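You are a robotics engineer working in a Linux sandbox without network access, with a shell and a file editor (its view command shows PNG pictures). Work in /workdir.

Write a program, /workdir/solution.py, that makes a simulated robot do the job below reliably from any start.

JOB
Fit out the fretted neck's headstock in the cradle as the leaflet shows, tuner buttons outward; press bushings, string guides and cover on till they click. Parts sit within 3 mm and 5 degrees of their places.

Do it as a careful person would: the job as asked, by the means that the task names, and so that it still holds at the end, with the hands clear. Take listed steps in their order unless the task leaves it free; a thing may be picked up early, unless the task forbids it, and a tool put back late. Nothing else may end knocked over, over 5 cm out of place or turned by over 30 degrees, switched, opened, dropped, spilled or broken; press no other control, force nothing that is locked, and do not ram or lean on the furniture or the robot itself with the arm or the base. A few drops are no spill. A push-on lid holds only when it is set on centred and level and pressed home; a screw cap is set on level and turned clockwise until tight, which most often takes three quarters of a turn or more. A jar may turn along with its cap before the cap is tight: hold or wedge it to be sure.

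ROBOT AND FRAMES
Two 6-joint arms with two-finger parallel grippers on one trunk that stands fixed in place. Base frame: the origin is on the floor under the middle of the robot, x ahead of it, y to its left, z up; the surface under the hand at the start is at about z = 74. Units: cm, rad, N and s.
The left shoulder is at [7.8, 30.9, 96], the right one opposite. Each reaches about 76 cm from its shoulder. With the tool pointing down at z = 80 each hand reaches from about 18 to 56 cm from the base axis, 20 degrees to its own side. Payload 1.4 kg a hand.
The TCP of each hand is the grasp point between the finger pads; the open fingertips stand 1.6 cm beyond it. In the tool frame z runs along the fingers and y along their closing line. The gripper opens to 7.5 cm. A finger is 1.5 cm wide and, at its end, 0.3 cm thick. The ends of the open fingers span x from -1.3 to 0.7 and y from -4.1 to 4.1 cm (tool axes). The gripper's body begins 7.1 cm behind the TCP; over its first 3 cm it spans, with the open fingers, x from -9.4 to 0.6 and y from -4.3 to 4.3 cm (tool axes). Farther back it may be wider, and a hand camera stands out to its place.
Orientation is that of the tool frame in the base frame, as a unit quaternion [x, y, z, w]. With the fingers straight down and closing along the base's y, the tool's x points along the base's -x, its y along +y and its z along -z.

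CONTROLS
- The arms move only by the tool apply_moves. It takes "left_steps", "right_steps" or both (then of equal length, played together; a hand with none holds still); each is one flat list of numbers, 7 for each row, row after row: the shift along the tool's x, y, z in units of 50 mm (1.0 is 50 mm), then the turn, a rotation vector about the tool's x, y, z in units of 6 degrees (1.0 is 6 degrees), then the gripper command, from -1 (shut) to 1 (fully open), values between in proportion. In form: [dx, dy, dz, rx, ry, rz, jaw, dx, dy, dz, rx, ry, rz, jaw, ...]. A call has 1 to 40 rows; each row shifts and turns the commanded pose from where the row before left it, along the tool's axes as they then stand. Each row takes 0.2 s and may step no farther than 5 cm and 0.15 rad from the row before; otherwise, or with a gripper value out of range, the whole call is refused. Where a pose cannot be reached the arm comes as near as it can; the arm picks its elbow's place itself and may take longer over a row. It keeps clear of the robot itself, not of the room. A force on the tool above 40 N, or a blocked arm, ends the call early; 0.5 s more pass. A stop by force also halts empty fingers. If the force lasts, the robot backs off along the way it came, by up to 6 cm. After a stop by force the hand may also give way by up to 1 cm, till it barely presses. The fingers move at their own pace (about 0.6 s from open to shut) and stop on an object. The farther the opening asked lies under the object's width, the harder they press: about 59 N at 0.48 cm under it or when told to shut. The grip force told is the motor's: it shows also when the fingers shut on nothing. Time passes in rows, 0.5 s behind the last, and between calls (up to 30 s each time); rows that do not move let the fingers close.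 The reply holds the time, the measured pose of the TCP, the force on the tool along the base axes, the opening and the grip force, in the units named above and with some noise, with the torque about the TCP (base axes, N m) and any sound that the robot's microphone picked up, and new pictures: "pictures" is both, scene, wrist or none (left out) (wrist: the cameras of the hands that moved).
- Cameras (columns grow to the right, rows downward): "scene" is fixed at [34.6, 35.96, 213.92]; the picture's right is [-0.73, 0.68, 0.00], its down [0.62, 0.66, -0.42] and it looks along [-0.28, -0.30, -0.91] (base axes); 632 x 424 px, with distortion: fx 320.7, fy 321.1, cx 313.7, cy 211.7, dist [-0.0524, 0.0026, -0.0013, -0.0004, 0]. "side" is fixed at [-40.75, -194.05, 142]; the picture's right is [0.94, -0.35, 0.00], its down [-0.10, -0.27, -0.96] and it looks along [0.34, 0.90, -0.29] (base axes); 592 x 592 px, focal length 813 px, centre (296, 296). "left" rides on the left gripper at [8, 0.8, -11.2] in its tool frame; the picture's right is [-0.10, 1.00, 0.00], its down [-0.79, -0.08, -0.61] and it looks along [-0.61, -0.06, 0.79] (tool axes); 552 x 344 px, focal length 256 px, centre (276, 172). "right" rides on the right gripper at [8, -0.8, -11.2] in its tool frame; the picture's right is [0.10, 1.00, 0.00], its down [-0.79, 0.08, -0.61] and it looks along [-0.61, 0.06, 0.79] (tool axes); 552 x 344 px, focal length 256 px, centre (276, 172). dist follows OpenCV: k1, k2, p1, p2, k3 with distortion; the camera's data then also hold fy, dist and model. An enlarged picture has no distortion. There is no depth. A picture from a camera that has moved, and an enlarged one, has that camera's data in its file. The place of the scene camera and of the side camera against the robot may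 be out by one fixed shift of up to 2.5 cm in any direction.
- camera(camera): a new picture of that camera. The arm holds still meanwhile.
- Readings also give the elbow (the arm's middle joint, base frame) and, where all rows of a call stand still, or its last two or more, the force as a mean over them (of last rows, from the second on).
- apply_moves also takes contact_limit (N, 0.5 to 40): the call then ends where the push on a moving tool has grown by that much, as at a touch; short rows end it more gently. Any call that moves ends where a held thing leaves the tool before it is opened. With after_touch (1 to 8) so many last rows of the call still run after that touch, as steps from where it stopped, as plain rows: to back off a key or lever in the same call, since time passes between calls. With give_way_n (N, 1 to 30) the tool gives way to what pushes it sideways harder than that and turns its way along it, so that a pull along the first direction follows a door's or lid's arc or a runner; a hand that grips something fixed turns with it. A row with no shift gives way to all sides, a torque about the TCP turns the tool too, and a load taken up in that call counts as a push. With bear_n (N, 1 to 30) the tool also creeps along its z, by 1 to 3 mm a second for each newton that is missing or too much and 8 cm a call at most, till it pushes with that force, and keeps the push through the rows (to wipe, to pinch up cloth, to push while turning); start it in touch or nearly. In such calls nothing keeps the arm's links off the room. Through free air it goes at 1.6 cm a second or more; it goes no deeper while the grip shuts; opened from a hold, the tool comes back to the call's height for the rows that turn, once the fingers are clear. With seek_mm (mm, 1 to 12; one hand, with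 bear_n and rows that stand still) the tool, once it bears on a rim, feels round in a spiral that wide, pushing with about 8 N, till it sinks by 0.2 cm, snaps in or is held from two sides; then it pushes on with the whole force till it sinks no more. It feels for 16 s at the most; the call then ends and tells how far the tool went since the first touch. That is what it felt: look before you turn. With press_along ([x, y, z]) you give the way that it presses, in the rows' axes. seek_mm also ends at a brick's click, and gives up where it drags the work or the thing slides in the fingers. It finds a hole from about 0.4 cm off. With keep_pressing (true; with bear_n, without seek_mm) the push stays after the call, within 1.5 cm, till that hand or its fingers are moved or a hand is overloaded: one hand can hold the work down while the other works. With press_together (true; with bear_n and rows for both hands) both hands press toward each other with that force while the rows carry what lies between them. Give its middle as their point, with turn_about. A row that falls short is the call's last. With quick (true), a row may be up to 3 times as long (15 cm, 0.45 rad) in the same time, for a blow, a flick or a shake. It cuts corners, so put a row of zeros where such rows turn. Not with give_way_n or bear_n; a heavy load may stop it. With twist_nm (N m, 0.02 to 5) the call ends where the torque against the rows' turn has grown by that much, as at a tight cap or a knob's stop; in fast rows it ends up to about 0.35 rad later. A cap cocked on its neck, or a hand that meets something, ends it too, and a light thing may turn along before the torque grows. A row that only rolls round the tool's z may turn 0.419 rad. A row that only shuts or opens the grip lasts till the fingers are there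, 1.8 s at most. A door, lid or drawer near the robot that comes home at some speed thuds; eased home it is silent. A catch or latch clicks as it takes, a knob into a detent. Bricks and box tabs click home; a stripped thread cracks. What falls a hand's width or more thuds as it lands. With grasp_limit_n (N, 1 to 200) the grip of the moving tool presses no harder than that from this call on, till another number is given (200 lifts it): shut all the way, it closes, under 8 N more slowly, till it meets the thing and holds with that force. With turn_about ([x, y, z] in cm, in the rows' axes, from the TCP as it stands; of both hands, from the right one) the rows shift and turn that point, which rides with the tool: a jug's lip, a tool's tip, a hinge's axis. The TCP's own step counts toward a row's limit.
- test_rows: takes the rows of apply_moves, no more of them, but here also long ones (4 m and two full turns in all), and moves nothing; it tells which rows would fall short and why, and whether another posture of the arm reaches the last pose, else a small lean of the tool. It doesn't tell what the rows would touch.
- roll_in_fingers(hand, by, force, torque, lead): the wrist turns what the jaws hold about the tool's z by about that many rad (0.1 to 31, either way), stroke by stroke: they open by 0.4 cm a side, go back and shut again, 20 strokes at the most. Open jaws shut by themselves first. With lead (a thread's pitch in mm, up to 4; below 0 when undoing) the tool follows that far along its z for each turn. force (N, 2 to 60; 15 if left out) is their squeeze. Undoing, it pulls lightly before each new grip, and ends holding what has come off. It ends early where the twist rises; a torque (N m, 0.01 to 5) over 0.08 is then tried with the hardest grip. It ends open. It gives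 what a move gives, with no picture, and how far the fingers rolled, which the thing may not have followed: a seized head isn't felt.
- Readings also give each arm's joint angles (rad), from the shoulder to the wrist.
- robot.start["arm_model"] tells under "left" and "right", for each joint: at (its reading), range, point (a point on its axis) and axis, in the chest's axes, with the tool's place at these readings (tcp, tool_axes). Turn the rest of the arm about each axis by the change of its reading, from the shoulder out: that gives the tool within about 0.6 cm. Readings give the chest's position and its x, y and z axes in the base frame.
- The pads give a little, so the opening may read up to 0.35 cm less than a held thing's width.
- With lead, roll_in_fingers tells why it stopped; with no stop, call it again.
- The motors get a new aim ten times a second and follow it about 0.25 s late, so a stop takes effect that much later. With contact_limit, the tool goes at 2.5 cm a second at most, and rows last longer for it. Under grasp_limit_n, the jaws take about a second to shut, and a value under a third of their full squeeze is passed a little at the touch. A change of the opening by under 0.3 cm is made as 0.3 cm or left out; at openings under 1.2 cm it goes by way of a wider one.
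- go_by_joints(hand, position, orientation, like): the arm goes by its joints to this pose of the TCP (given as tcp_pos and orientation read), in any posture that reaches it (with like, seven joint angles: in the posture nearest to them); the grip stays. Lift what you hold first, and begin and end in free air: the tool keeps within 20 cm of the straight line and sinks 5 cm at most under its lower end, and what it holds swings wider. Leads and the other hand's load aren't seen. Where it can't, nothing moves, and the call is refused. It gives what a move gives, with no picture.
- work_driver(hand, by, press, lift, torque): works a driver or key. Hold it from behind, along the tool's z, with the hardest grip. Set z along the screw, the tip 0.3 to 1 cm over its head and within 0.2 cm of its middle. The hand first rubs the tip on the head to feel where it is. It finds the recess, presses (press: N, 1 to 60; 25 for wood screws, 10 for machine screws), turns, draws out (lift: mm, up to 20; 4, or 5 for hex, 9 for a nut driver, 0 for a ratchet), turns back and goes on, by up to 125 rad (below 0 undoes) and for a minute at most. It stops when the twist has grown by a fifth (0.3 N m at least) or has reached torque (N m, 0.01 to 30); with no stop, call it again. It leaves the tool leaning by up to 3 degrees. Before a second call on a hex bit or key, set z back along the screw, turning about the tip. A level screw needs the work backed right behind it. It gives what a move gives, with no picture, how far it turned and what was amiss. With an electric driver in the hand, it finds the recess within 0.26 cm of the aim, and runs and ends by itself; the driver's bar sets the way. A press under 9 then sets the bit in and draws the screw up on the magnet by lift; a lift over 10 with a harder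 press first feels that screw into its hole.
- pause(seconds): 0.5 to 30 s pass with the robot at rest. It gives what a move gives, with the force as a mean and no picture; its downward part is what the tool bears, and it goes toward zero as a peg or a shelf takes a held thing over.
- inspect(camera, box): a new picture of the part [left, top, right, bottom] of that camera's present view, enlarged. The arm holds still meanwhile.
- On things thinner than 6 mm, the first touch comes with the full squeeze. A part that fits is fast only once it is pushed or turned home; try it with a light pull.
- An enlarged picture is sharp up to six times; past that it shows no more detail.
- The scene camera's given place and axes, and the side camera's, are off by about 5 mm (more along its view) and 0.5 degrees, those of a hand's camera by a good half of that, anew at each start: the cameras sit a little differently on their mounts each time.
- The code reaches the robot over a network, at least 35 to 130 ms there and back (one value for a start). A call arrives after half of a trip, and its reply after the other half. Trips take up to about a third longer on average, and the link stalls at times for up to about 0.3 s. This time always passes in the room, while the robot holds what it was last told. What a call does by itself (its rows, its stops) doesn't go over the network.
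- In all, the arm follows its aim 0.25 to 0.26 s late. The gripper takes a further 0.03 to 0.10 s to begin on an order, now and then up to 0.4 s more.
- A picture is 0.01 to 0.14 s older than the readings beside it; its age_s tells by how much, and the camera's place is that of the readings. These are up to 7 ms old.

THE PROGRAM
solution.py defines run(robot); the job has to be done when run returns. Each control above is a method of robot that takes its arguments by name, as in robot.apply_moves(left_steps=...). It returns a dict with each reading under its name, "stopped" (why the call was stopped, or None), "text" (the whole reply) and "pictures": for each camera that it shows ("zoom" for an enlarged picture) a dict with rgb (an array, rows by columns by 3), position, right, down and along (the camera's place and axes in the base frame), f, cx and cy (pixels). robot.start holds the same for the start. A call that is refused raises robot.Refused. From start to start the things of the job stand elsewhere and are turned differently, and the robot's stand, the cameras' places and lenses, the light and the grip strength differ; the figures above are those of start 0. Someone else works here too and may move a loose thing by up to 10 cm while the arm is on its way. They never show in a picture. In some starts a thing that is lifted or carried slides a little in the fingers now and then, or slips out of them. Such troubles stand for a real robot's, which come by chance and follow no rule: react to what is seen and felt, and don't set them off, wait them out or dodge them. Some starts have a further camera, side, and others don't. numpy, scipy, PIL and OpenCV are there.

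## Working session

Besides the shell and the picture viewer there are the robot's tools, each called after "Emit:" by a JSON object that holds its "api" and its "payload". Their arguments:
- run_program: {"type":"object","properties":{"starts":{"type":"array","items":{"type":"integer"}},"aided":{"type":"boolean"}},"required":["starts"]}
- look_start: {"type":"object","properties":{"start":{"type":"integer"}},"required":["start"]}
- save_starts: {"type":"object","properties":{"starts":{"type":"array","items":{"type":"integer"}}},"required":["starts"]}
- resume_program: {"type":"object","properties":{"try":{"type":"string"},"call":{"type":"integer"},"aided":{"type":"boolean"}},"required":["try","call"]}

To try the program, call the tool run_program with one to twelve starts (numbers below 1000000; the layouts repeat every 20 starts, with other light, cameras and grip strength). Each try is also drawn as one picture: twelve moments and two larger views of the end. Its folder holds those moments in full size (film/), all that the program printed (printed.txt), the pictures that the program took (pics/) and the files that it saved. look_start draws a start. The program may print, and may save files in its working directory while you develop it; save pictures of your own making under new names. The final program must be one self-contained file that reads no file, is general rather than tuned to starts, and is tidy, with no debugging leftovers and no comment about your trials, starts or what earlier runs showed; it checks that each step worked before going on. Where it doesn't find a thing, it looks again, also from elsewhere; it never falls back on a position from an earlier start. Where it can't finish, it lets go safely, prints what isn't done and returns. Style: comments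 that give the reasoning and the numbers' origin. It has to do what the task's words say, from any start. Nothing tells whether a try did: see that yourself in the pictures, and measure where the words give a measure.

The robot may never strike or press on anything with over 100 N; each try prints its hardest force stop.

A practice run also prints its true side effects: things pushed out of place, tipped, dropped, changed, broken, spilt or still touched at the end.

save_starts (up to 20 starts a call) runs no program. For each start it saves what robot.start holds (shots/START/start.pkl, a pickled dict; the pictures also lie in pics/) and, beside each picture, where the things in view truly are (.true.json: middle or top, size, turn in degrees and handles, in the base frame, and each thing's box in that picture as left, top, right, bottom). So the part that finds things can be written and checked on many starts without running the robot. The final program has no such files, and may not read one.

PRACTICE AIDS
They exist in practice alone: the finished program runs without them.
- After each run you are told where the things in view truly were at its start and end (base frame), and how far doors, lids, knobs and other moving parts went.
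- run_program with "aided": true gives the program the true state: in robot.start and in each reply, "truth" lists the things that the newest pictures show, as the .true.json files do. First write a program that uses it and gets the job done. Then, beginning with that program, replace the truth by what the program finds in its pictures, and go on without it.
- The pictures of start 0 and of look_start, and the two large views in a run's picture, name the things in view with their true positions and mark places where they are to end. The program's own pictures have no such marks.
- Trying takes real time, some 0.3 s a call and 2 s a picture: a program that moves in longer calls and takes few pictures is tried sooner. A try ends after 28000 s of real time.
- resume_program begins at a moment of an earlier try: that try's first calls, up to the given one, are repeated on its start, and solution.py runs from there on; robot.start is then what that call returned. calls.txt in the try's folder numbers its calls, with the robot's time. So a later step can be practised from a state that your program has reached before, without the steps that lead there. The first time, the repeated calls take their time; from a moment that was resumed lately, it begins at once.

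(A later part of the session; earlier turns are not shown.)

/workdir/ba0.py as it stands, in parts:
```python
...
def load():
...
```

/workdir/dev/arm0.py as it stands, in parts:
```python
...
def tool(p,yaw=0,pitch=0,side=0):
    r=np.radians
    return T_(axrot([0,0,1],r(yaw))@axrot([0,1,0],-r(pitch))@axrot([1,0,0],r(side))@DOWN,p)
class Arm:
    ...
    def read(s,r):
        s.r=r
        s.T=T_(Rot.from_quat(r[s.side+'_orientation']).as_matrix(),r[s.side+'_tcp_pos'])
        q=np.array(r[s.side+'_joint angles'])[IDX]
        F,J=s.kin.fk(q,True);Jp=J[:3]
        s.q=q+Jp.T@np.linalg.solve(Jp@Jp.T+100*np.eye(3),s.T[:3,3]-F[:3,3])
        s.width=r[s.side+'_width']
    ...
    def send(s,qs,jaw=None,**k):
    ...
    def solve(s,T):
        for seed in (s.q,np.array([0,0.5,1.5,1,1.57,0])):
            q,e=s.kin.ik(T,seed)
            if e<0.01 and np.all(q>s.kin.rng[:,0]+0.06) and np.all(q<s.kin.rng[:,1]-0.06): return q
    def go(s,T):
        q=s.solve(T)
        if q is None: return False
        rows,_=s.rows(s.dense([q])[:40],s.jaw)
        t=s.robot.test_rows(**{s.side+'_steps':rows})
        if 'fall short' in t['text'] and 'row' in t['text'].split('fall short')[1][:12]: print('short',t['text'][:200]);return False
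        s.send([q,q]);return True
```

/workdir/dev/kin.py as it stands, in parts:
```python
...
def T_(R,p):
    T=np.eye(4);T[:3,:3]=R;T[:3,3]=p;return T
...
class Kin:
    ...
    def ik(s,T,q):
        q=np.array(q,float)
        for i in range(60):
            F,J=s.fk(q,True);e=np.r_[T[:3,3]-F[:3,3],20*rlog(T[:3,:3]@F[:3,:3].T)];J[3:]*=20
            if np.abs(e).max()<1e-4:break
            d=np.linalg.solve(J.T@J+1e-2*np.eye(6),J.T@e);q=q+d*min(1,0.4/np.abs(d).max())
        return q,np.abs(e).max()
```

```bash
cd /workdir && cat dev/vis0.py dev/geo0.py
```

```text
import cv2,numpy as np
from scipy.spatial import ConvexHull
from kin import *
def inv(T): return T_(T[:3,:3].T,-T[:3,:3].T@T[:3,3])
def app(T,P): return P@T[:3,:3].T+T[:3,3]
def tw(x): return T_(rv(x[3:]),x[:3])
def flat(x,y,z,yaw): return T_(axrot([0,0,1],yaw),[x,y,z])
class Solid:
    def __init__(s,V,outline=True):
        s.V=np.array(V,float);s.outline=outline
        E=np.unique(np.round(ConvexHull(s.V).equations,4),axis=0);s.A=E[:,:3];s.b=E[:,3]
    def hides(s,P,eye,grow=-0.02):
        a=P@s.A.T+s.b-grow;d=(s.A@eye+s.b-grow)-a
        with np.errstate(divide='ignore',invalid='ignore'): t=-a/d
        lo=np.where(d<0,t,0).max(1,initial=0);hi=np.where(d>0,t,1).min(1,initial=1)
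        return lo<hi
def ring(r,z,c=(0,0),n=32):
    a=np.arange(n)*2*np.pi/n
    return np.c_[c[0]+r*np.cos(a),c[1]+r*np.sin(a),np.full(n,z)]
def lathe(prof,n=32): return np.vstack([ring(r,z,n=n) for r,z in prof])
def box(lo,hi,r=0):
    C=np.array([[x,y,z] for x in(lo[0]+r,hi[0]-r) for y in(lo[1]+r,hi[1]-r) for z in(lo[2]+r,hi[2]-r)])
    if not r:return C
    S=np.array([[np.cos(a)*np.cos(b),np.sin(a)*np.cos(b),np.sin(b)] for a in np.linspace(0,np.pi/2,4) for b in np.linspace(0,np.pi/2,4)])
    return np.vstack([c+r*S*np.sign(c-C.mean(0)) for c in C])
def loop(P): P=np.array(P,float);return np.stack([P,np.roll(P,-1,0)],1)
def line(P): P=np.array(P,float);return np.stack([P[:-1],P[1:]],1)
def rect(c,w,h,z): return [[c[0]-w/2,c[1]-h/2,z],[c[0]+w/2,c[1]-h/2,z],[c[0]+w/2,c[1]+h/2,z],[c[0]-w/2,c[1]+h/2,z]]
class Shape:
    def __init__(s,solids=(),edges=()):
        s.solids=list(solids);E=np.concatenate(edges) if len(edges) else np.zeros((0,2,3))
        s.V=np.vstack([E.reshape(-1,3)]+[b.V for b in s.solids]);s.E=np.arange(2*len(E)).reshape(-1,2)
    def samples(s,view,T,step=4,screens=(),index=False):
        M=inv(view.T)@T;eye=inv(M)[:3,3];segs=[s.E];Q=app(M,s.V);U=Q[:,:2]/np.maximum(Q[:,2:],0.1)*view.f;k=s.E.size
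        for b in s.solids:
            n=len(b.V)
            if b.outline and Q[k:k+n,2].min()>1:
                h=k+cv2.convexHull(U[k:k+n].astype(np.float32),returnPoints=False)[:,0];segs.append(np.c_[h,np.roll(h,-1)])
            k+=n
        S=np.concatenate(segs);S=S[Q[S,2].min(1)>1];D=U[S[:,1]]-U[S[:,0]];L=np.clip(np.linalg.norm(D,axis=1),1e-6,3000)
        cum=np.r_[0,np.cumsum(L)];t=np.arange(step/2,cum[-1],step);i=np.searchsorted(cum,t)-1
        S=S[i];D=D[i]/np.linalg.norm(D[i],axis=1)[:,None];a=(t-cum[i])/L[i]
        z0,z1=Q[S[:,0],2],Q[S[:,1],2];a=(a*z0/(a*z0+(1-a)*z1))[:,None]
        P=s.V[S[:,0]]*(1-a)+s.V[S[:,1]]*a
        u=view.proj(app(T,P));k=np.flatnonzero((u>3).all(1)&(u<np.array(view.size)-4).all(1))
        for b in s.solids: k=k[~b.hides(P[k],eye)]
        for sh,Ts,grow in screens:
            Mi=inv(Ts)@T
            for b in sh.solids: k=k[~b.hides(app(Mi,P[k]),app(Mi,eye),grow)]
        N=np.c_[D[k,1],-D[k,0]]
        return (S[k],a[k],N) if index else (P[k],N)
class View:
    def __init__(s,p):
        s.maps={};s.rgb=p['rgb'];U,_,V=np.linalg.svd(np.c_[p['right'],p['down'],p['along']])
        s.T=T_(U@V,p['position']);s.f=p['f'];s.c=np.array([p['cx'],p['cy']]);s.size=s.rgb.shape[1::-1]
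        g=cv2.GaussianBlur(s.rgb.astype(np.float32),(0,0),0.8);L=g.mean(2)
        s.lab=np.dstack([L,2*(g[...,0]-g[...,1]),1.5*(g[...,1]-g[...,2])]);k=1/(cv2.GaussianBlur(L,(0,0),6)+25)[...,None]
        gx=cv2.Sobel(s.lab,-1,1,0,scale=1/8)*k;gy=cv2.Sobel(s.lab,-1,0,1,scale=1/8)*k
        s.G=np.dstack([(gx*gx).sum(2),(gx*gy).sum(2),(gy*gy).sum(2)])
    def proj(s,P):
        V=(P-s.T[:3,3])@s.T[:3,:3];return V[...,:2]/V[...,2:]*s.f+s.c-0.5
    def resp(s,U,N):
        G=cv2.remap(s.G,U[...,0].astype(np.float32),U[...,1].astype(np.float32),cv2.INTER_LINEAR)
        e=G[...,0]*N[:,:1]**2+2*G[...,1]*N[:,:1]*N[:,1:]+G[...,2]*N[:,1:]**2
        return np.sqrt(np.maximum(2*e-G[...,0]-G[...,2],0))
    def votes(s,u,N,reach,cell,soft=0.04):
        key=(cell,soft)
        if key not in s.maps:
            M=[]
            for a in np.arange(8)*np.pi/8:
                c,n=np.cos(a),np.sin(a);e=np.maximum(s.G@np.float32([c*c-n*n,4*c*n,n*n-c*c]),0)
                e=cv2.dilate(e/(e+soft**2),np.ones((cell|1,cell|1),np.uint8))
                e=cv2.resize(e,None,fx=1/cell,fy=1/cell,interpolation=cv2.INTER_AREA)
                M.append(e-cv2.blur(e,(15,15)))
            s.maps[key]=np.array(M)
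        n=int(np.ceil(reach/cell));M=np.pad(s.maps[key],((0,0),(n+1,n+1),(n+1,n+1)));acc=np.zeros((2*n+1,2*n+1),np.float32)
        o=np.round(np.arctan2(N[:,1],N[:,0])*8/np.pi).astype(int)%8;g=np.round((u+0.5)/cell-0.5).astype(int)+1
        for k,(x,y) in zip(o,g):
            w=M[k,y:y+2*n+1,x:x+2*n+1]
            if w.shape==acc.shape: acc+=w
        y,x=np.unravel_index(acc.argmax(),acc.shape)
        return acc.max(),np.array([x-n,y-n])*cell
    def search(s,u,N,reach,soft=0.04):
        t=np.arange(-np.ceil(reach*2+2),np.ceil(reach*2+2)+0.1,0.5)
        e=s.resp(u[:,None]+t[None,:,None]*N[:,None],N)
        pk=np.zeros_like(e);pk[:,1:-1]=(e[:,1:-1]>=e[:,:-2])&(e[:,1:-1]>e[:,2:])
        sc=pk*e/(e+soft)*np.exp(-0.5*(t/reach)**2);k=np.clip(sc.argmax(1),2,len(t)-3);i=np.arange(len(u))
        a,b,c=e[i,k-2],e[i,k],e[i,k+2]
        return t[k]+np.clip(0.5*(a-c)/np.minimum(a-2*b+c,-1e-6),-0.5,0.5),np.where(sc[i,k]>0,b*b/(b*b+soft**2),0)
def draw(view,items,scale=1,im=None,col=(0,0,255),screens=()):
    if im is None: im=cv2.resize(np.ascontiguousarray(view.rgb[:,:,::-1]),None,fx=scale,fy=scale,interpolation=cv2.INTER_CUBIC)
    for sh,T in items:
        P,N=sh.samples(view,T,3,screens)
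        for u in (view.proj(app(T,P))+0.5)*scale-0.5:
            x,y=np.round(u).astype(int)
            if 0<=y<im.shape[0] and 0<=x<im.shape[1]: im[y,x]=col
    return im
from vis0 import *
G0=dict(
 # cradle
 bt=1.8,bw=6.6,be=10.1,pt=0.4,pa=-7.5,pb=7.5,pw=5.9,pitch=4.0,row=2.5,pk=2.2,
 # neck
 hz=1.55,hr=0.52,gx=-2.0,gy=1.25,gr=0.22,cx=-5.5,cl=2.4,cw=1.0,nx=21.6,hpitch=4.0,hrow=2.5,
 o1x=-6.0,o1y=4.0,o2x=5.8,o2y=3.8,o0x=-7.6,o0y=2.4,o3x=6.8,o3y=0.85,o4x=8.3,o4y=-1.4,o5x=5.6,o5y=-3.8,o6x=-6.0,o6y=-4.0,
 # machine head
 mb=1.0,mby=1.0,mh=1.2,mr=0.1,mc=0.42,mch=1.55,mp=0.3,mph=3.65,mpt=0.2,mtop=3.8,ms=0.22,msz=0.6,bx=0.9,by0=2.2,by1=3.4,bz0=0.3,bz1=0.9,br=0.25,
 # bushing
 us=0.48,ush=0.65,uf=0.75,ufh=1.0,ut=0.6,uth=1.2,ub=0.34,
 # guide
 qp=0.17,qph=0.65,qs=0.35,qsh=0.95,qf=0.6,qfh=1.5,qt=0.45,qth=1.7,
 # cover
 vl=1.7,vw=0.95,vz0=0.6,vz1=1.2,vr=0.2,vtl=1.1,vtw=0.45,vc=0.85,
 # nut
 nl=2.15,nw=0.3,nh=1.15,nr=0.04,
 # block
 kt=1.4,kw=5.2,kl=7.8)
def shapes(g):
    class o:pass
    o.__dict__
    g=type('g',(),g);S={}
    pk=[(i*g.pitch,j*g.row) for i in(-1,0,1) for j in(-1,1)];zt=g.bt+g.pt
    def slab(x0,x1,y0,y1): return Solid(box((x0,y0,g.bt),(x1,y1,zt)),False)
    h=g.pk/2
    so=[Solid(box((g.be-69,-g.bw,0),(g.be,g.bw,g.bt)),False)]
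    so+=[slab(g.pa,g.pb,a,b) for a,b in((-g.pw,-g.row-h),(-g.row+h,g.row-h),(g.row+h,g.pw))]
    so+=[slab(a,b,-g.pw,g.pw) for a,b in((g.pa,-g.pitch-h),(-g.pitch+h,-h),(h,g.pitch-h),(g.pitch+h,g.pb))]
    c=((g.pa+g.pb)/2,0)
    S['neck cradle']=Shape(so,[loop(rect(p,g.pk,g.pk,z)) for p in pk for z in(g.bt,zt)]+[loop(rect(c,g.pb-g.pa,2*g.pw,z)) for z in(g.bt,zt)]+[line([[x,y,z] for x,y in((-20,-g.bw),(g.be,-g.bw),(g.be,g.bw),(-20,g.bw))]) for z in(0,g.bt)])
    z=g.hz
    S['fretted neck']=Shape([],[loop(ring(g.hr,z,(i*g.hpitch,j*g.hrow),24)) for i in(-1,0,1) for j in(-1,1)]+[loop(ring(g.gr,z,(g.gx,j*g.gy),16)) for j in(-1,1)]+[loop(rect((g.cx,0),g.cl,g.cw,z)),
       line([[g.o0x,g.o0y,z],[g.o1x,g.o1y,z],[g.o2x,g.o2y,z],[g.o3x,g.o3y,z],[g.o4x,g.o4y,z],[g.o5x,g.o5y,z],[g.o6x,g.o6y,z],[g.o0x,-g.o0y,z]])])
    sh=lathe([(g.ms,g.mby),(g.ms,g.by0+0.05)],12)[:,[0,2,1]]+[0,0,g.msz]
    S['machine head']=Shape([Solid(box((-g.mb,-g.mby,0),(g.mb,g.mby,g.mh),g.mr)),Solid(lathe([(g.mc,g.mh-0.05),(g.mc,g.mch)],20)),Solid(lathe([(g.mp,g.mch-0.05),(g.mp,g.mph),(g.mpt,g.mtop)],20)),Solid(sh),Solid(box((-g.bx,g.by0,g.bz0),(g.bx,g.by1,g.bz1),g.br))])
    S['tuner bushing']=Shape([Solid(lathe([(g.us,0),(g.us,g.ush+0.05)])),Solid(lathe([(g.uf,g.ush),(g.uf,g.ufh),(g.ut,g.uth)]))],[loop(ring(g.ub,g.uth)),loop(ring(g.ut,g.uth))])
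    S['string guide']=Shape([Solid(lathe([(g.qp*0.6,0),(g.qp,0.07),(g.qp,g.qph+0.05)],16)),Solid(lathe([(g.qs,g.qph),(g.qs,g.qsh+0.05)],24)),Solid(lathe([(g.qf,g.qsh),(g.qf,g.qfh),(g.qt,g.qth)]))],[loop(ring(g.qt,g.qth)),loop(ring(g.qf,g.qfh))])
    def stad(d,z):
        a=np.linspace(0,np.pi/2,8);r=g.vc-d
        return np.vstack([np.c_[sx*(g.vl-g.vc+r*np.cos(a)),sy*(g.vw-g.vc+r*np.sin(a)),np.full(8,z)] for sx in(-1,1) for sy in(-1,1)])
    S['truss rod cover']=Shape([Solid(box((-g.vtl,-g.vtw,0),(g.vtl,g.vtw,g.vz0+0.05))),Solid(np.vstack([stad(0,g.vz0)]+[stad(g.vr*(1-np.cos(a)),g.vz1-g.vr*(1-np.sin(a))) for a in np.linspace(0,np.pi/2,4)]))])
    S['slotted bone nut']=Shape([Solid(box((-g.nw,-g.nl,0),(g.nw,g.nl,g.nh),g.nr))])
    S['bushing block']=Shape([Solid(box((-g.kw,-g.kl,0),(g.kw,g.kl,g.kt)))],[loop(rect((0,0),2*g.kw,2*g.kl,g.kt))])
    return S
def true_pose(t,g,extra=None):
    n=t['name'];c=np.array(t['centre']);y=np.radians(t['yaw']);z0=75.4 if t['foot_top_z'][0]>75 else 74.
    if extra is not None: c=c+np.r_[extra[:2],0];y=y+extra[2]
    if n=='neck cradle': return flat(c[0],c[1],74,y+np.pi)@flat(34.5-g['be'],0,0,0)
    if n=='fretted neck': return flat(c[0],c[1],74,y+np.pi)@flat(g['nx']+2.1,0,0,0)
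    if n=='machine head': return flat(c[0],c[1],z0,y)@flat(0,-1.2,0,0)
    if t['tilt']>20: return flat(c[0],c[1],c[2],y+GY)@T_(axrot([0,1,0],np.radians(t['tilt'])),[0,0,0])@flat(0,0,-t['size'][2]/2,0)
    return flat(c[0],c[1],z0,y)
GY=np.pi
def finger(sgn,w):
    P=[(0.6,1.6,0.3),(-0.5,1.6,0.3),(0.6,-6,3),(-7,-6,3)]
    return Solid([[x,sgn*(w/2+k*t),z] for x,z,t in P for k in(0,1)],False)
def hand(w): return Shape([finger(1,w),finger(-1,w),Solid(box((-9.4,-9,-14),(0.8,9,-6)),False)])
```

```bash
cd /workdir && cat em.py ba1.py body.py; python3 -c "
import pickle;d=pickle.load(open('ba1.pkl','rb'));print(type(d));
g=d['g'] if isinstance(d,dict) else d[0]
print({k:round(v,2) for k,v in g.items()})"; ls start0/pics runs/009_start0/pics | head -80; python3 -c "
import pickle;d=pickle.load(open('shots/0/start.pkl','rb'));print(d.keys());print(d['arm_model']);print(d['text'])"
```

```text
from ba0 import *
from scipy.optimize import least_squares
np.set_printoptions(precision=2,suppress=True,linewidth=200)
pics,things,am=load();g,ex,cams=pickle.load(open('ba1.pkl','rb'))
def grav(K,q):
    # torque per joint of unit masses at elbow, wrist, hand
    T,J=K.fk(q,True);A=J[3:].T
    R=np.eye(3);p=np.zeros(3);P=[]
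    for i in range(6):
        P.append(R@K.pt[i]+p);Ri=axrot(K.ax[i],q[i]-K.at[i]);p=R@(K.pt[i]-Ri@K.pt[i])+p;R=R@Ri
    P=np.array(P);hand=app(T,np.array([-4.,0,-11]))
    M=[(1,(P[1]+P[2])/2,1.5),(2,(P[2]+P[3])/2,1.0),(3,(P[3]+P[4])/2,0.45),(4,P[5],0.4),(5,hand,0.7)]
    return np.array([sum(m*A[i]@np.cross(c-P[i],[0,0,-0.0981]) for j,c,m in M if j>=i) for i in range(6)])
if __name__=='__main__':
  for s in(0,3):
    for h in('left','right'):
        K=Kin(am[s][h],np.array([0,0,96.]));D=[p for p in pics if p['s']==s and p['h']==h and p['name'][1:].isdigit()]
        mounts=[inv(p['T'])@View(p['p']).T for p in D];M=mounts[0]
        tau=np.array([grav(K,p['q']) for p in D]);fr=np.array([np.clip((p['qc']-p['q'])/np.array([6,26,15,17,17,14])*1000,-1,1) for p in D])
        print('==',s,h,'mount',M[:3,3],np.std([m[:3,3] for m in mounts],0).max(),'tau',tau.mean(0),tau.std(0))
        for mode in('off','off+el','off+el+bl','off+el+fr','off+el+base'):
            def res(x):
                out=[]
                for p,t,f in zip(D,tau,fr):
                    dq=x[:6]+('el' in mode)*x[12:18]*(t-tau.mean(0))+('bl' in mode)*x[18:24]*np.tanh(t/0.05)+('fr' in mode)*x[18:24]*f
                    C=K.fk(p['q']+np.radians(dq))@M@tw(np.r_[x[6:9],np.radians(x[9:12])])
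                    if 'base' in mode:C=tw(np.r_[x[18:21],np.radians(x[21:24])])@C
                    E=inv(C)@cams[p['name']];out+=list(app(E,np.array([0,-4,20.]))-[0,-4,20])+list(np.degrees(rlog(E[:3,:3]))*0.3)
                return np.r_[out,x[:6]*0.02,x[6:12]*0.2,x[12:]*0.03]
            r=least_squares(res,np.zeros(24),loss='soft_l1',f_scale=0.1);e=r.fun[:6*len(D)].reshape(-1,6)/[1,1,1,.3,.3,.3]
            print(mode.ljust(11),'rms',np.sqrt((e**2).mean(0)),'off',r.x[:6],'mnt',r.x[6:12],'el',r.x[12:18],r.x[18:] if mode.count('+')>1 else '')
from ba0 import *
import scipy.sparse as sp, scipy.sparse.linalg as spl,os
pics,things,am=load();cams=pickle.load(open('cams0.pkl','rb'))
g=dict(G0);keys=list(things);ex=np.zeros((len(keys),3))
if os.path.exists('ba1.pkl') and len(sys.argv)>2:
    g1,ex,cams=pickle.load(open('ba1.pkl','rb'));g.update(g1)
    for a in sys.argv[2:]:
        if a=='q':
            for k in g:
                if k[0]=='q':g[k]=G0[k]
            for io,k in enumerate(keys):
                if k[1]=='string guide':ex[io]=0
        if '=' in a: k,v=a.split('=');g[k]=float(v)
gk=list(g);views=[View(p['p']) for p in pics]
for v,p in zip(views,pics): v.T=cams[p['name']]
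nc=6*len(pics);no=3*len(keys);n=nc+no+len(gk)
for reach in eval(sys.argv[1]):
    S=shapes(g);Sd=[]
    for k in gk:
        g2=dict(g);g2[k]+=1e-3;Sd.append((g2,shapes(g2)))
    dep={nm:[j for j,(g2,S2) in enumerate(Sd) if np.abs(S2[nm].V-S[nm].V).max()>1e-9 or (gk[j],nm) in(('be','neck cradle'),('nx','fretted neck'))] for nm in S}
    H=np.zeros((n,n));b=np.zeros(n);tot=[]
    for ip,(v,p) in enumerate(zip(views,pics)):
        z=v.f/256;scr=[(hand(7.5),v.T@inv(View(p['p']).T)@p['T'] if 'Tr' not in p else v.T@p['Tr'],0.6)];p.setdefault('Tr',inv(v.T)@scr[0][1])
        its=[(io,k) for io,k in enumerate(keys) if k[0]==p['s']]
        for io,k in its:
            t=things[k];nm=k[1];T=true_pose(t,g,ex[io]);sh=S[nm]
            oth=[(S[k2[1]],true_pose(things[k2],g,ex[i2]),0.05) for i2,k2 in its if i2!=io and k2[1] in('machine head','tuner bushing','bushing block') and np.linalg.norm(np.array(things[k2]['centre'])-T[:3,3])<12]
            I,a,N=sh.samples(v,T,3,scr+oth,True)
            if len(I)<5 or (nm=='string guide' and (p['s']!=0 or t['tilt']!=90)):continue
            pt=lambda sh_:sh_.V[I[:,0]]*(1-a)+sh_.V[I[:,1]]*a
            P=pt(sh);W=app(T,P);u=v.proj(W);rr=reach*z**0.6;d,w=v.search(u,N,rr);w=w/(1+(d/(rr/2))**2);tot.append(np.c_[d,w])
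            if z<1.5:w=w*0.3
            J=[];idx=[];Tv=v.T;f=lambda W2,e:((v.proj(W2)-u)*N).sum(1)/e
            for j in range(6):
                v.T=Tv@tw(np.eye(6)[j]*1e-4);J.append(f(W,1e-4));idx.append(6*ip+j)
            v.T=Tv
            for j in range(3): J.append(f(app(true_pose(t,g,ex[io]+np.eye(3)[j]*1e-4),P),1e-4));idx.append(nc+3*io+j)
            for j in dep[nm]:
                Jj=f(app(true_pose(t,Sd[j][0],ex[io]),pt(Sd[j][1][nm])),1e-3)
                J.append(Jj);idx.append(nc+no+j)
            J=np.array(J).T;H[np.ix_(idx,idx)]+=J.T@(J*w[:,None]);b[idx]+=J.T@(w*d)
    for ip,p in enumerate(pics):
        sl=np.arange(6*ip,6*ip+6);H[sl,sl]+=[3,3,3,1e3,1e3,1e3]
        if '_z' in p['name']:
            i0=[q['name'] for q in pics].index(p['name'].split('_z')[0]);s0=np.arange(6*i0,6*i0+6);wv=np.array([3e4]*3+[1e7]*3)
            D=inv(views[ip].T)@views[i0].T;e=np.r_[D[:3,3],rlog(D[:3,:3])]
            H[sl,sl]+=wv;H[s0,s0]+=wv;H[sl,s0]-=wv;H[s0,sl]-=wv;b[sl]+=wv*e;b[s0]-=wv*e
    wo=np.concatenate([[2e4,2e4,3e4] if k[1]!='string guide' else [1e3,1e3,1e2] for k in keys]);so=np.arange(nc,nc+no);H[so,so]+=wo;b[so]-=wo*ex.ravel()
    sg=np.arange(nc+no,n);H[sg,sg]+=300
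    x=np.linalg.solve(H,b)
    for ip,v in enumerate(views): v.T=v.T@tw(x[6*ip:6*ip+6])
    ex+=x[so].reshape(-1,3)
    for j,k in enumerate(gk): g[k]+=x[nc+no+j]
    tot=np.vstack(tot);print(reach,'%.3f'%np.sqrt((tot[:,0]**2*tot[:,1]).sum()/tot[:,1].sum()),'%.3f'%tot[:,1].mean(),end='; ')
print();print(' '.join('%s=%.3f'%(k,g[k]) for k in gk))
pickle.dump((g,ex,{p['name']:v.T for p,v in zip(pics,views)}),open('ba1.pkl','wb'))
S=shapes(g);ims=[]
for v,p in zip(views,pics):
    if p['name'] in 'guide_z6 bush_side_z6'.split():
        ims.append(draw(v,[(S[k[1]],true_pose(things[k],g,ex[io])) for io,k in enumerate(keys) if k[0]==p['s']],1.15)[::-1,::-1])
mont(ims,'v/a.png',3)
import pickle,cv2
def run(robot):
    A={h:Arm(robot,h) for h in('left','right')}
    log={}
    def shot(h,name,P,zs):
        a=A[h];r=robot.camera(camera=h);p=r['pictures'][h]
        v=np.array(P)-p['position'];u=np.array([v@p['right'],v@p['down']])/(v@p['along'])*p['f']+[p['cx'],p['cy']]
        u+=(-14,6) if h=='left' else (5,-3)
        log[name]=(h,a.q.copy(),a.T.copy(),p,r['truth'],A['left'].T.copy())
        for z in zs:
            w,hh=276/z,172/z
            x=np.clip(u[0],w,552-w);y=np.clip(u[1],hh,344-hh)
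            r=robot.inspect(camera=h,box=[x-w,y-hh,x+w,y+hh]);p=r['pictures']['zoom'];cv2.imwrite(name+'_z%d.png'%z,p['rgb'][:,:,::-1])
            log[name+'_z%d'%z]=(h,a.q.copy(),a.T.copy(),p,r['truth'],A['left'].T.copy())
    def look(h,P,yaw,pitch,dist,name,zs=(3,),v=-0.3):
        T=tool([0,0,0],yaw,pitch);Rm=T[:3,:3]
        d=np.array([-0.61,0,0.79])+v*np.array([-0.79,0,-0.61]); d/=np.linalg.norm(d)
        T[:3,3]=np.array(P)-Rm@(np.array([8,0.8 if h=='left' else -0.8,-11.2])+dist*d)
        a=A[h]
        if a.T[2,3]<86:
            U=a.T.copy();U[2,3]=87;a.go(U)
        U=T.copy();U[2,3]=max(U[2,3],87)
        if not a.go(U) or not a.go(T): print(name,'no',T[:3,3]);return
        shot(h,name,P,zs)
    L=A['left'];L.jaw=-0.5
    L.go(tool([38,8,94],0,0))
    look('right',L.T[:3,3]+[2,0,2],90,53,22,'fing_y',(2,4),-0.25)
    L.go(tool([38,8,94],-90,0))
    look('right',L.T[:3,3]+[0,0,2],90,53,22,'fing_x',(2,4),-0.25)
    L.jaw=1;L.go(tool([28,40,98]))
    look('right',[24,-15.7,74.6],85,30,19,'guide',(6,))
    look('right',[34,-10,75.5],30,-5,22,'head',(2,))
    look('right',[34,-16,76],0,30,21,'slot',(3,))
    look('right',[34,-16,76],0,-8,21,'slot2',(3,))
    look('right',[33,-62,75.5],-40,20,26,'heel',(2,))
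    look('right',[46,-58,77],-20,20,26,'saddle',(2,))
    A['right'].go(tool([28,-38,98]))
    look('left',[47,-2,76],-30,20,24,'pockets',(2,))
    look('left',[49,16,76],-10,10,26,'block',(2,))
    look('left',[33.2,12.6,75.5],-90,35,21,'mh_side',(4,))
    look('left',[33.2,12.6,75.5],-30,-5,19,'mh_top',(4,))
    look('left',[38.4,23,74.6],-40,35,21,'bush_side',(6,))
    look('left',[55.3,25.2,74.6],-10,35,21,'cover_side',(5,))
    look('left',[55.3,25.2,74.6],0,12,21,'cover_top',(5,))
    look('left',[27.6,16.6,74.6],-40,30,20,'nut',(4,))
    pickle.dump((robot.start['arm_model'],log),open('log.pkl','wb'))
<class 'tuple'>
{'bt': np.float64(1.83), 'bw': np.float64(6.63), 'be': np.float64(9.73), 'pt': np.float64(0.14), 'pa': np.float64(-6.87), 'pb': np.float64(7.23), 'pw': np.float64(6.24), 'pitch': np.float64(3.82), 'row': np.float64(2.38), 'pk': np.float64(2.05), 'hz': np.float64(1.24), 'hr': np.float64(0.51), 'gx': np.float64(-1.9), 'gy': np.float64(1.2), 'gr': np.float64(0.24), 'cx': np.float64(-5.31), 'cl': np.float64(2.31), 'cw': np.float64(0.97), 'nx': np.float64(22.16), 'hpitch': np.float64(3.81), 'hrow': np.float64(2.41), 'o1x': np.float64(-5.65), 'o1y': np.float64(3.97), 'o2x': np.float64(5.89), 'o2y': np.float64(3.71), 'o0x': np.float64(-7.51), 'o0y': np.float64(2.3), 'o3x': np.float64(6.53), 'o3y': np.float64(1.0), 'o4x': np.float64(7.88), 'o4y': np.float64(-1.21), 'o5x': np.float64(5.32), 'o5y': np.float64(-3.67), 'o6x': np.float64(-5.66), 'o6y': np.float64(-3.97), 'mb': np.float64(0.96), 'mby': np.float64(0.96), 'mh': np.float64(1.01), 'mr': np.float64(0.06), 'mc': np.float64(0.45), 'mch': np.float64(1.42), 'mp': np.float64(0.3), 'mph': np.float64(3.49), 'mpt': np.float64(0.21), 'mtop': np.float64(3.75), 'ms': np.float64(0.21), 'msz': np.float64(0.68), 'bx':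 np.float64(0.9), 'by0': np.float64(2.21), 'by1': np.float64(3.39), 'bz0': np.float64(0.42), 'bz1': np.float64(1.03), 'br': np.float64(0.27), 'us': np.float64(0.44), 'ush': np.float64(0.74), 'uf': np.float64(0.73), 'ufh': np.float64(1.05), 'ut': np.float64(0.62), 'uth': np.float64(1.21), 'ub': np.float64(0.33), 'qp': np.float64(0.04), 'qph': np.float64(0.18), 'qs': np.float64(0.25), 'qsh': np.float64(1.02), 'qf': np.float64(0.45), 'qfh': np.float64(1.21), 'qt': np.float64(0.21), 'qth': np.float64(1.5), 'vl': np.float64(1.69), 'vw': np.float64(0.95), 'vz0': np.float64(0.68), 'vz1': np.float64(1.17), 'vr': np.float64(0.16), 'vtl': np.float64(1.08), 'vtw': np.float64(0.36), 'vc': np.float64(0.91), 'nl': np.float64(2.12), 'nw': np.float64(0.27), 'nh': np.float64(1.1), 'nr': np.float64(-0.01), 'kt': np.float64(1.3), 'kw': np.float64(5.19), 'kl': np.float64(7.84)}
runs/009_start0/pics:
000_left.json
000_left.png
000_right.json
000_right.png
000_scene.json
000_scene.png
000_side.json
000_side.png
008_right.json
008_right.png
009_zoom.json
009_zoom.png
010_zoom.json
010_zoom.png
016_right.json
016_right.png
017_zoom.json
017_zoom.png
018_zoom.json
018_zoom.png
026_right.json
026_right.png
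027_zoom.json
027_zoom.png
035_right.json
035_right.png
036_zoom.json
036_zoom.png
044_right.json
044_right.png
045_zoom.json
045_zoom.png
052_right.json
052_right.png
053_zoom.json
053_zoom.png
061_right.json
061_right.png
062_zoom.json
062_zoom.png
068_right.json
068_right.png
069_zoom.json
069_zoom.png
077_left.json
077_left.png
078_zoom.json
078_zoom.png
083_left.json
083_left.png
084_zoom.json
084_zoom.png
090_left.json
090_left.png
091_zoom.json
091_zoom.png
099_left.json
099_left.png
100_zoom.json
100_zoom.png
108_left.json
108_left.png
109_zoom.json
109_zoom.png
116_left.json
116_left.png
117_zoom.json
117_zoom.png
125_left.json
125_left.png
126_zoom.json
126_zoom.png
134_left.json
134_left.png
135_zoom.json
135_zoom.png

start0/pics:
000_left.json
dict_keys(['stopped', 'text', 'time_s', 'left_tcp_pos', 'left_orientation', 'left_contact_force', 'left_moment', 'left_width', 'left_finger_force', 'left_joint angles', 'left_elbow', 'right_tcp_pos', 'right_orientation', 'right_contact_force', 'right_moment', 'right_width', 'right_finger_force', 'right_joint angles', 'right_elbow', 'chest position', 'chest axes', 'pictures', 'arm_model'])
{'left': {'at': [-0.48328, 0.10908, 0.0, 1.59715, 1.43833, 1.58354, -0.4688], 'range': [[-2.58309, 3.01942], [-1.53589, 2.05949], [0.0, 0.0], [0.03491, 3.05433], [-1.53589, 1.53589], [0.03491, 3.10669], [-2.05949, 2.05949]], 'point': [[6.0, 30.0, -4.09], [7.77, 30.93, 0.0], [7.77, 30.93, 0.0], [10.32, 32.26, 26.24], [32.53, 43.92, 28.88], [36.01, 45.75, 21.47], [32.48, 43.95, 17.95]], 'axis': [[0.0, 0.0, -1.0], [-0.4647, 0.8855, 0.0], [0.0, 0.0, 0.0], [-0.4647, 0.8855, 0.0], [-0.4647, 0.8855, 0.0], [0.8855, 0.4647, -0.003], [0.0086, -0.0099, 0.9999]], 'slides': [False, False, False, False, False, False, False], 'tcp': [27.97, 44.01, 4.89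], 'tool_axes': [[-0.9999, -0.0146, 0.0085], [-0.0145, 0.9998, 0.01], [-0.0086, 0.0099, -0.9999]]}, 'right': {'at': [0.4941, 0.1878, 0.0, 1.58842, 1.36572, 1.5584, 0.48223], 'range': [[-2.58309, 3.01942], [-1.53589, 2.05949], [0.0, 0.0], [0.03491, 3.05433], [-1.53589, 1.53589], [0.03491, 3.10669], [-2.05949, 2.05949]], 'point': [[6.0, -30.0, -4.09], [7.76, -29.05, 0.0], [7.76, -29.05, 0.0], [12.1, -26.71, 25.94], [34.29, -14.76, 26.81], [37.77, -12.89, 19.41], [34.27, -14.72, 15.88]], 'axis': [[0.0, 0.0, 1.0], [-0.4743, 0.8804, 0.0], [0.0, 0.0, 0.0], [-0.4743, 0.8804, 0.0], [-0.4743, 0.8804, 0.0], [-0.8804, -0.4743, 0.0003], [-0.0061, 0.0108, -0.9999]], 'slides': [False, False, False, False, False, False, False], 'tcp': [29.79, -14.63, 2.81], 'tool_axes': [[-0.9999, -0.0118, 0.006], [-0.0118, 0.9999, 0.0109], [-0.0061, 0.0108, -0.9999]]}}
time_s: 0.0
left_tcp_pos: [27.97, 44.01, 100.89]
left_orientation: [-0.007, 1.0, 0.005, -0.004]
left_contact_force: [-0.8, -0.7, -0.6]
left_moment: [0.03, 0.03, -0.01]
left_width: 7.5
left_finger_force: 0.0
left_joint angles: [-0.483, 0.11, 0.0, 1.597, 1.438, 1.583, -0.469]
left_elbow: [10.31, 32.3, 122.19]
right_tcp_pos: [29.77, -14.61, 98.81]
right_orientation: [-0.006, 1.0, 0.005, -0.003]
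right_contact_force: [0.0, 0.0, -0.1]
right_moment: [0.0, 0.0, 0.02]
right_width: 7.5
right_finger_force: 0.0
right_joint angles: [0.494, 0.188, 0.0, 1.588, 1.365, 1.559, 0.482]
right_elbow: [12.12, -26.72, 121.89]
chest position: [0.01, 0.01, 95.99]
chest axes: [[1.0, 0.0, 0.0], [0.0, 1.0, 0.0], [0.0, 0.0, 1.0]]
```

View /workdir/start0/pics/000_scene.png

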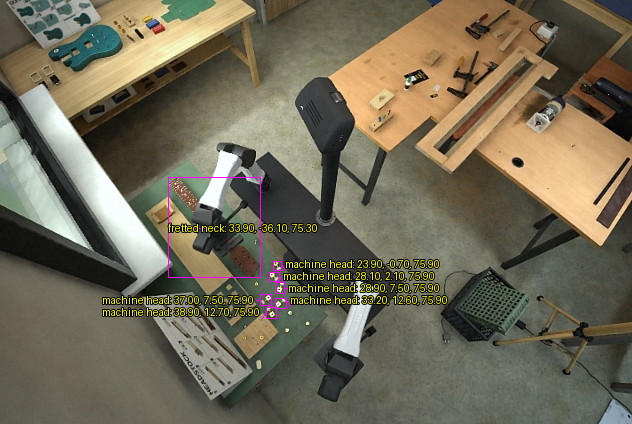

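View /workdir/start0/pics/000_left.png

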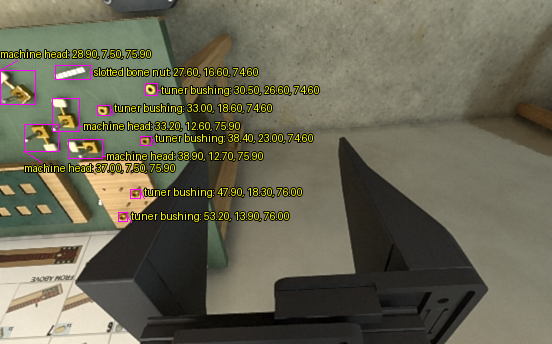

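View /workdir/start0/pics/000_right.png

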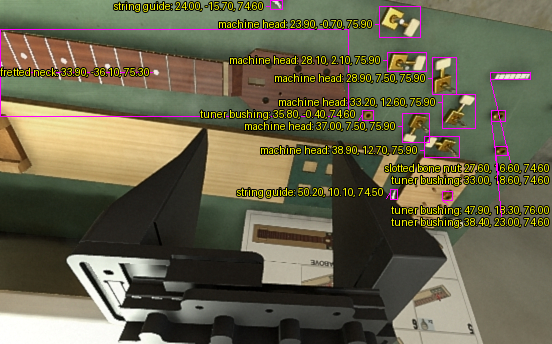

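```bash
cd /workdir && ls runs/005_start0/*.png runs/009_start0/*.png; python3 mont.py v/a.png 3 1 runs/009_start0/{guide_z6,head_z2,slot_z3,slot2_z3,heel_z2,saddle_z2,pockets_z2,block_z2,mh_side_z4,bush_side_z6,cover_side_z5,nut_z4}.png; cat mont.py
```

```text
runs/005_start0/cover_side.png
runs/005_start0/cover_side_z5.png
runs/005_start0/film.png
runs/005_start0/guide.png
runs/005_start0/guide_z4.png
runs/005_start0/head_side.png
runs/005_start0/head_side_z2.png
runs/005_start0/head_top.png
runs/005_start0/head_top_z2.png
runs/005_start0/heel.png
runs/005_start0/heel_z2.png
runs/005_start0/mh_side.png
runs/005_start0/mh_side_z4.png
runs/005_start0/mh_top.png
runs/005_start0/mh_top_z3.png
runs/005_start0/nut.png
runs/005_start0/nut_z3.png
runs/005_start0/saddle.png
runs/005_start0/saddle2.png
runs/005_start0/saddle2_z2.png
runs/005_start0/saddle_z2.png
runs/009_start0/block_z2.png
runs/009_start0/bush_side_z6.png
runs/009_start0/cover_side_z5.png
runs/009_start0/cover_top_z5.png
runs/009_start0/film.png
runs/009_start0/fing_x_z2.png
runs/009_start0/fing_x_z4.png
runs/009_start0/fing_y_z2.png
runs/009_start0/fing_y_z4.png
runs/009_start0/guide_z6.png
runs/009_start0/head_z2.png
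runs/009_start0/heel_z2.png
runs/009_start0/mh_side_z4.png
runs/009_start0/mh_top_z4.png
runs/009_start0/nut_z4.png
runs/009_start0/pockets_z2.png
runs/009_start0/saddle_z2.png
runs/009_start0/slot2_z3.png
runs/009_start0/slot_z3.png
import sys,cv2,numpy as np
def mont(files,out,cols=3,scale=1.0,labels=None):
    ims=[cv2.imread(f) if isinstance(f,str) else f for f in files]
    ims=[cv2.resize(i,None,fx=scale,fy=scale,interpolation=cv2.INTER_AREA if scale<1 else cv2.INTER_CUBIC) for i in ims]
    h=max(i.shape[0] for i in ims);w=max(i.shape[1] for i in ims)
    rows=(len(ims)+cols-1)//cols
    M=np.zeros((rows*h,cols*w,3),np.uint8)
    for k,i in enumerate(ims):
        r,c=divmod(k,cols);M[r*h:r*h+i.shape[0],c*w:c*w+i.shape[1]]=i
        if labels: cv2.putText(M,str(labels[k]),(c*w+3,r*h+14),0,0.45,(0,255,255),1)
    cv2.imwrite(out,M)
if __name__=='__main__':
    mont(sys.argv[4:],sys.argv[1],int(sys.argv[2]),float(sys.argv[3]),[f.split('/')[-1] for f in sys.argv[4:]])
```

View /workdir/v/a.png

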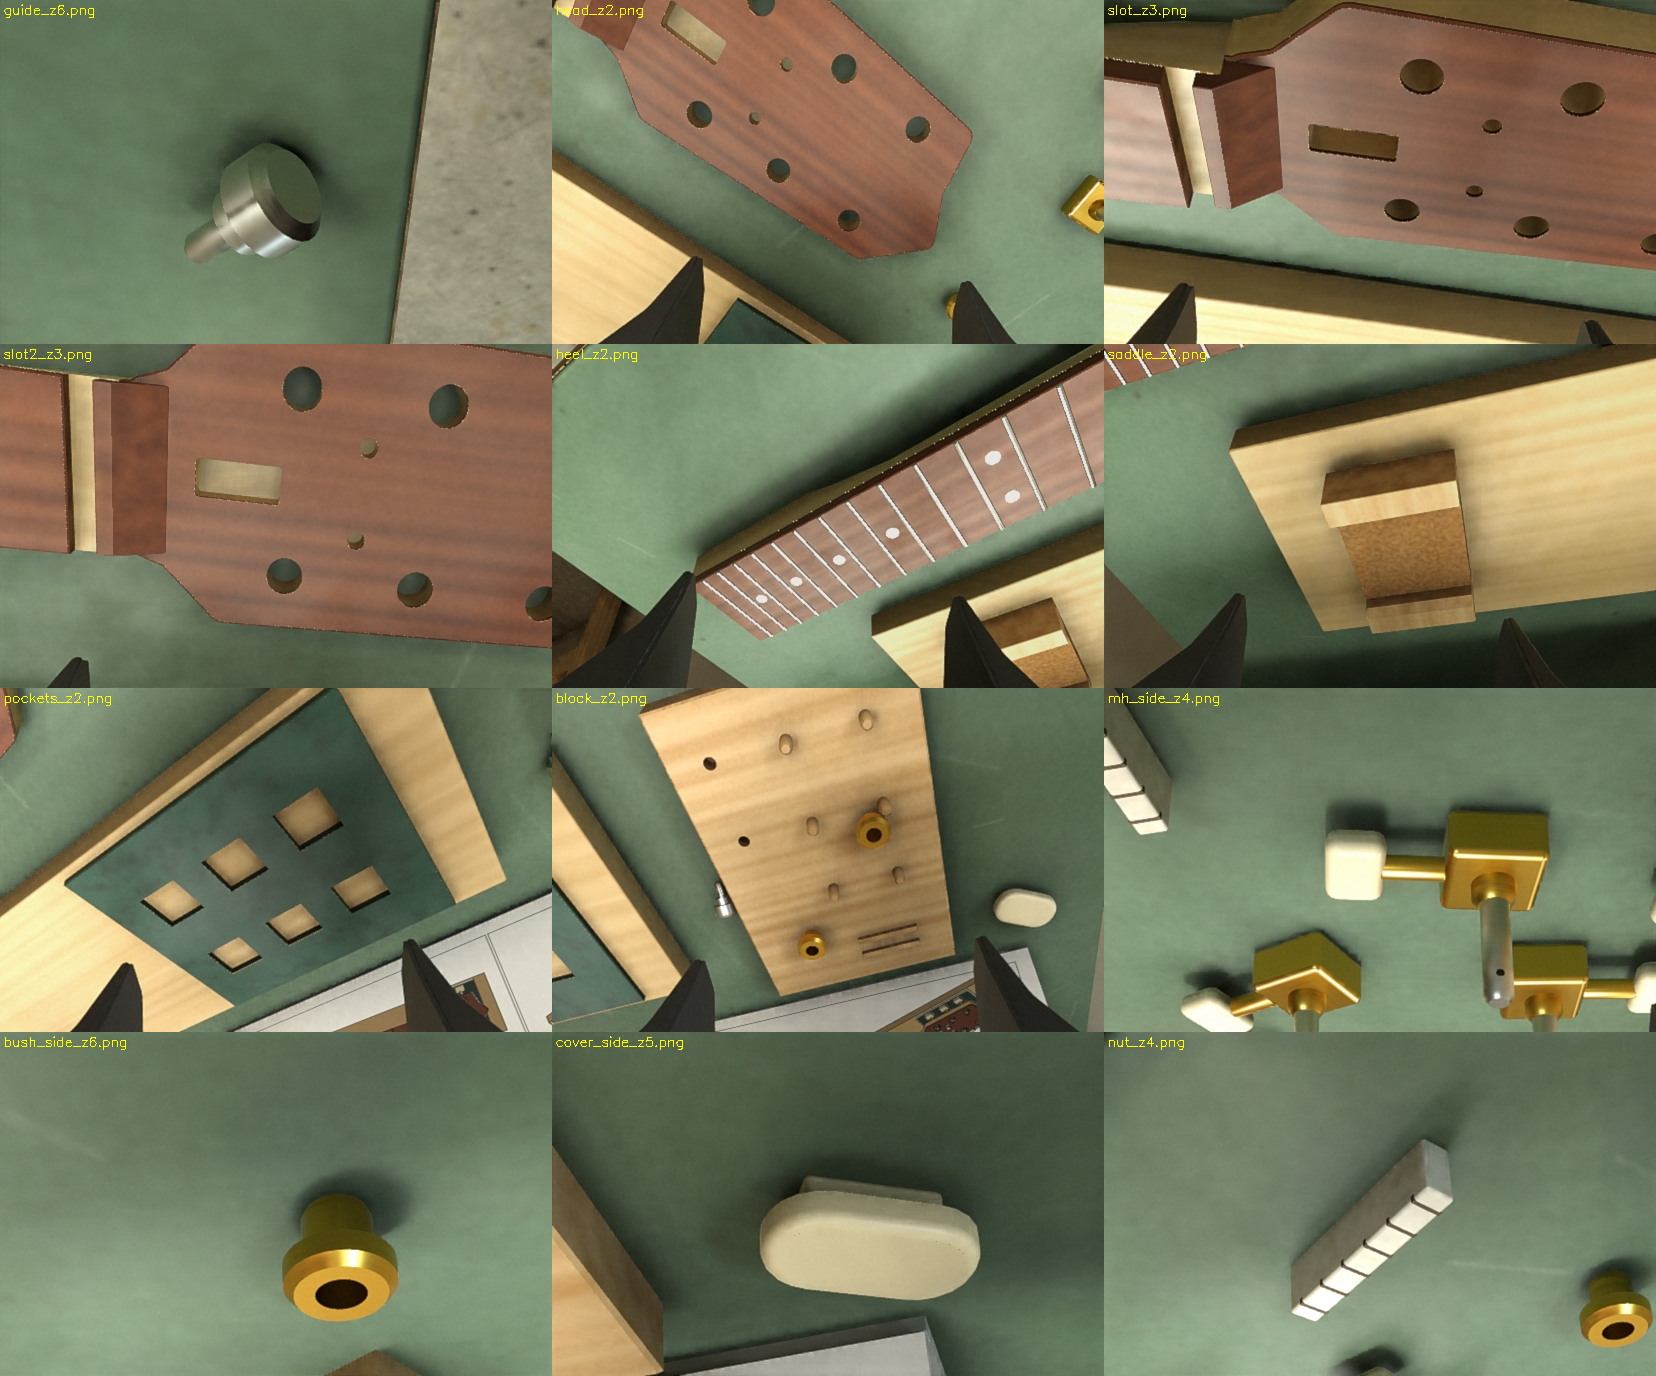

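```bash
cd /workdir && cat > body.py <<'E'
import pickle
def run(robot):
    a=Arm(robot,'right');log=[]
    def rec(tag,r):
        log.append((tag,a.q.copy(),a.qc.copy(),np.array(r['right_contact_force']),np.array(r['right_moment']),r['time_s'],r['stopped'],r['text'] if tag[0]=='X' else ''))
    a.jaw=-1
    a.go(tool([48,-8,90],28,20));a.go(tool([48,-8,84],28,20));q0=a.qc.copy()
    st=np.array([1,3,2,2,2,2])/1000.
    for k in list(range(0,30))+list(range(30,-8,-1)):
        rec('ramp',a.send([q0+k*st]))
    rng=np.random.default_rng(0);band=np.array([6,28,15,17,16,14])/1000.
    for mode in (0,1):
      for k in range(8):
        t=q0+rng.uniform(-1,1,6)*0.006
        if mode==0: P=[t+band*s*(-1)**i for i,s in enumerate(np.linspace(1.6,0.6,10))]
        else: P=[t+band*s*(-1)**(i//2) for i,s in enumerate(np.linspace(1.5,0.6,20))]
        rec('dither%d'%mode,a.send(P+[t]))
    a.go(tool([48,-25,88],8,20));a.go(tool([48,-25,80],8,20))
    for z in list(np.arange(79.5,69,-0.75))+list(np.arange(70,81,1.5)):
        r=a.send([a.solve(tool([48,-25,z],8,20))]);rec('press',r)
        if r['stopped'] or r['right_contact_force'][2]>28:break
    a.go(tool([48,-25,84],8,20));a.go(tool([48,-25,78.5],8,20));rec('pre',a.r)
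    d=[float(x) for x in a.C[:3,:3].T@[0,0,-1]]
    for n in (8,20):
        r=robot.apply_moves(right_steps=[0,0,0,0,0,0,-1]*10,bear_n=n,press_along=d,pictures='none');a.read(r);rec('Xbear',r)
        r=robot.pause(seconds=1);a.read(r);rec('Xpause',r)
    def probe(tag):
        D=np.array([1,1,1,1,1,1])*0.08;q1=a.kin.ik(T_(a.C[:3,:3],a.C[:3,3]+[0,0,8]),a.qc)[0]
        a.send([q1]);a.send([q1+D,q1,q1]);rec(tag+'a',a.r);a.send([q1-D,q1,q1]);rec(tag+'b',a.r)
    probe('afterbear')
    T=tool([48,-25,86],8,20)
    r=robot.go_by_joints(hand='right',position=[48,-25,86.],orientation=[float(x) for x in Rot.from_matrix(T[:3,:3]).as_quat()]);a.read(r);a.C=T;a.qc=a.solve(T);rec('Xgbj',r)
    probe('aftergbj')
    a.go(tool([48,-25,80],8,20))
    r=a.send([a.solve(tool([48,-25,z],8,20)) for z in (78,76,74,72)],contact_limit=8);rec('Xlimit',r)
    a.C=a.T.copy();a.qc=a.q.copy()
    probe('afterlimit')
    t=robot.test_rows(right_steps=[-8,0,0,0,0,0,-1]);print(t)
    pickle.dump((robot.start['arm_model'],log),open('log.pkl','wb'))
E
cat dev/kin.py dev/arm0.py body.py > solution.py
```

```text
(no output)
```

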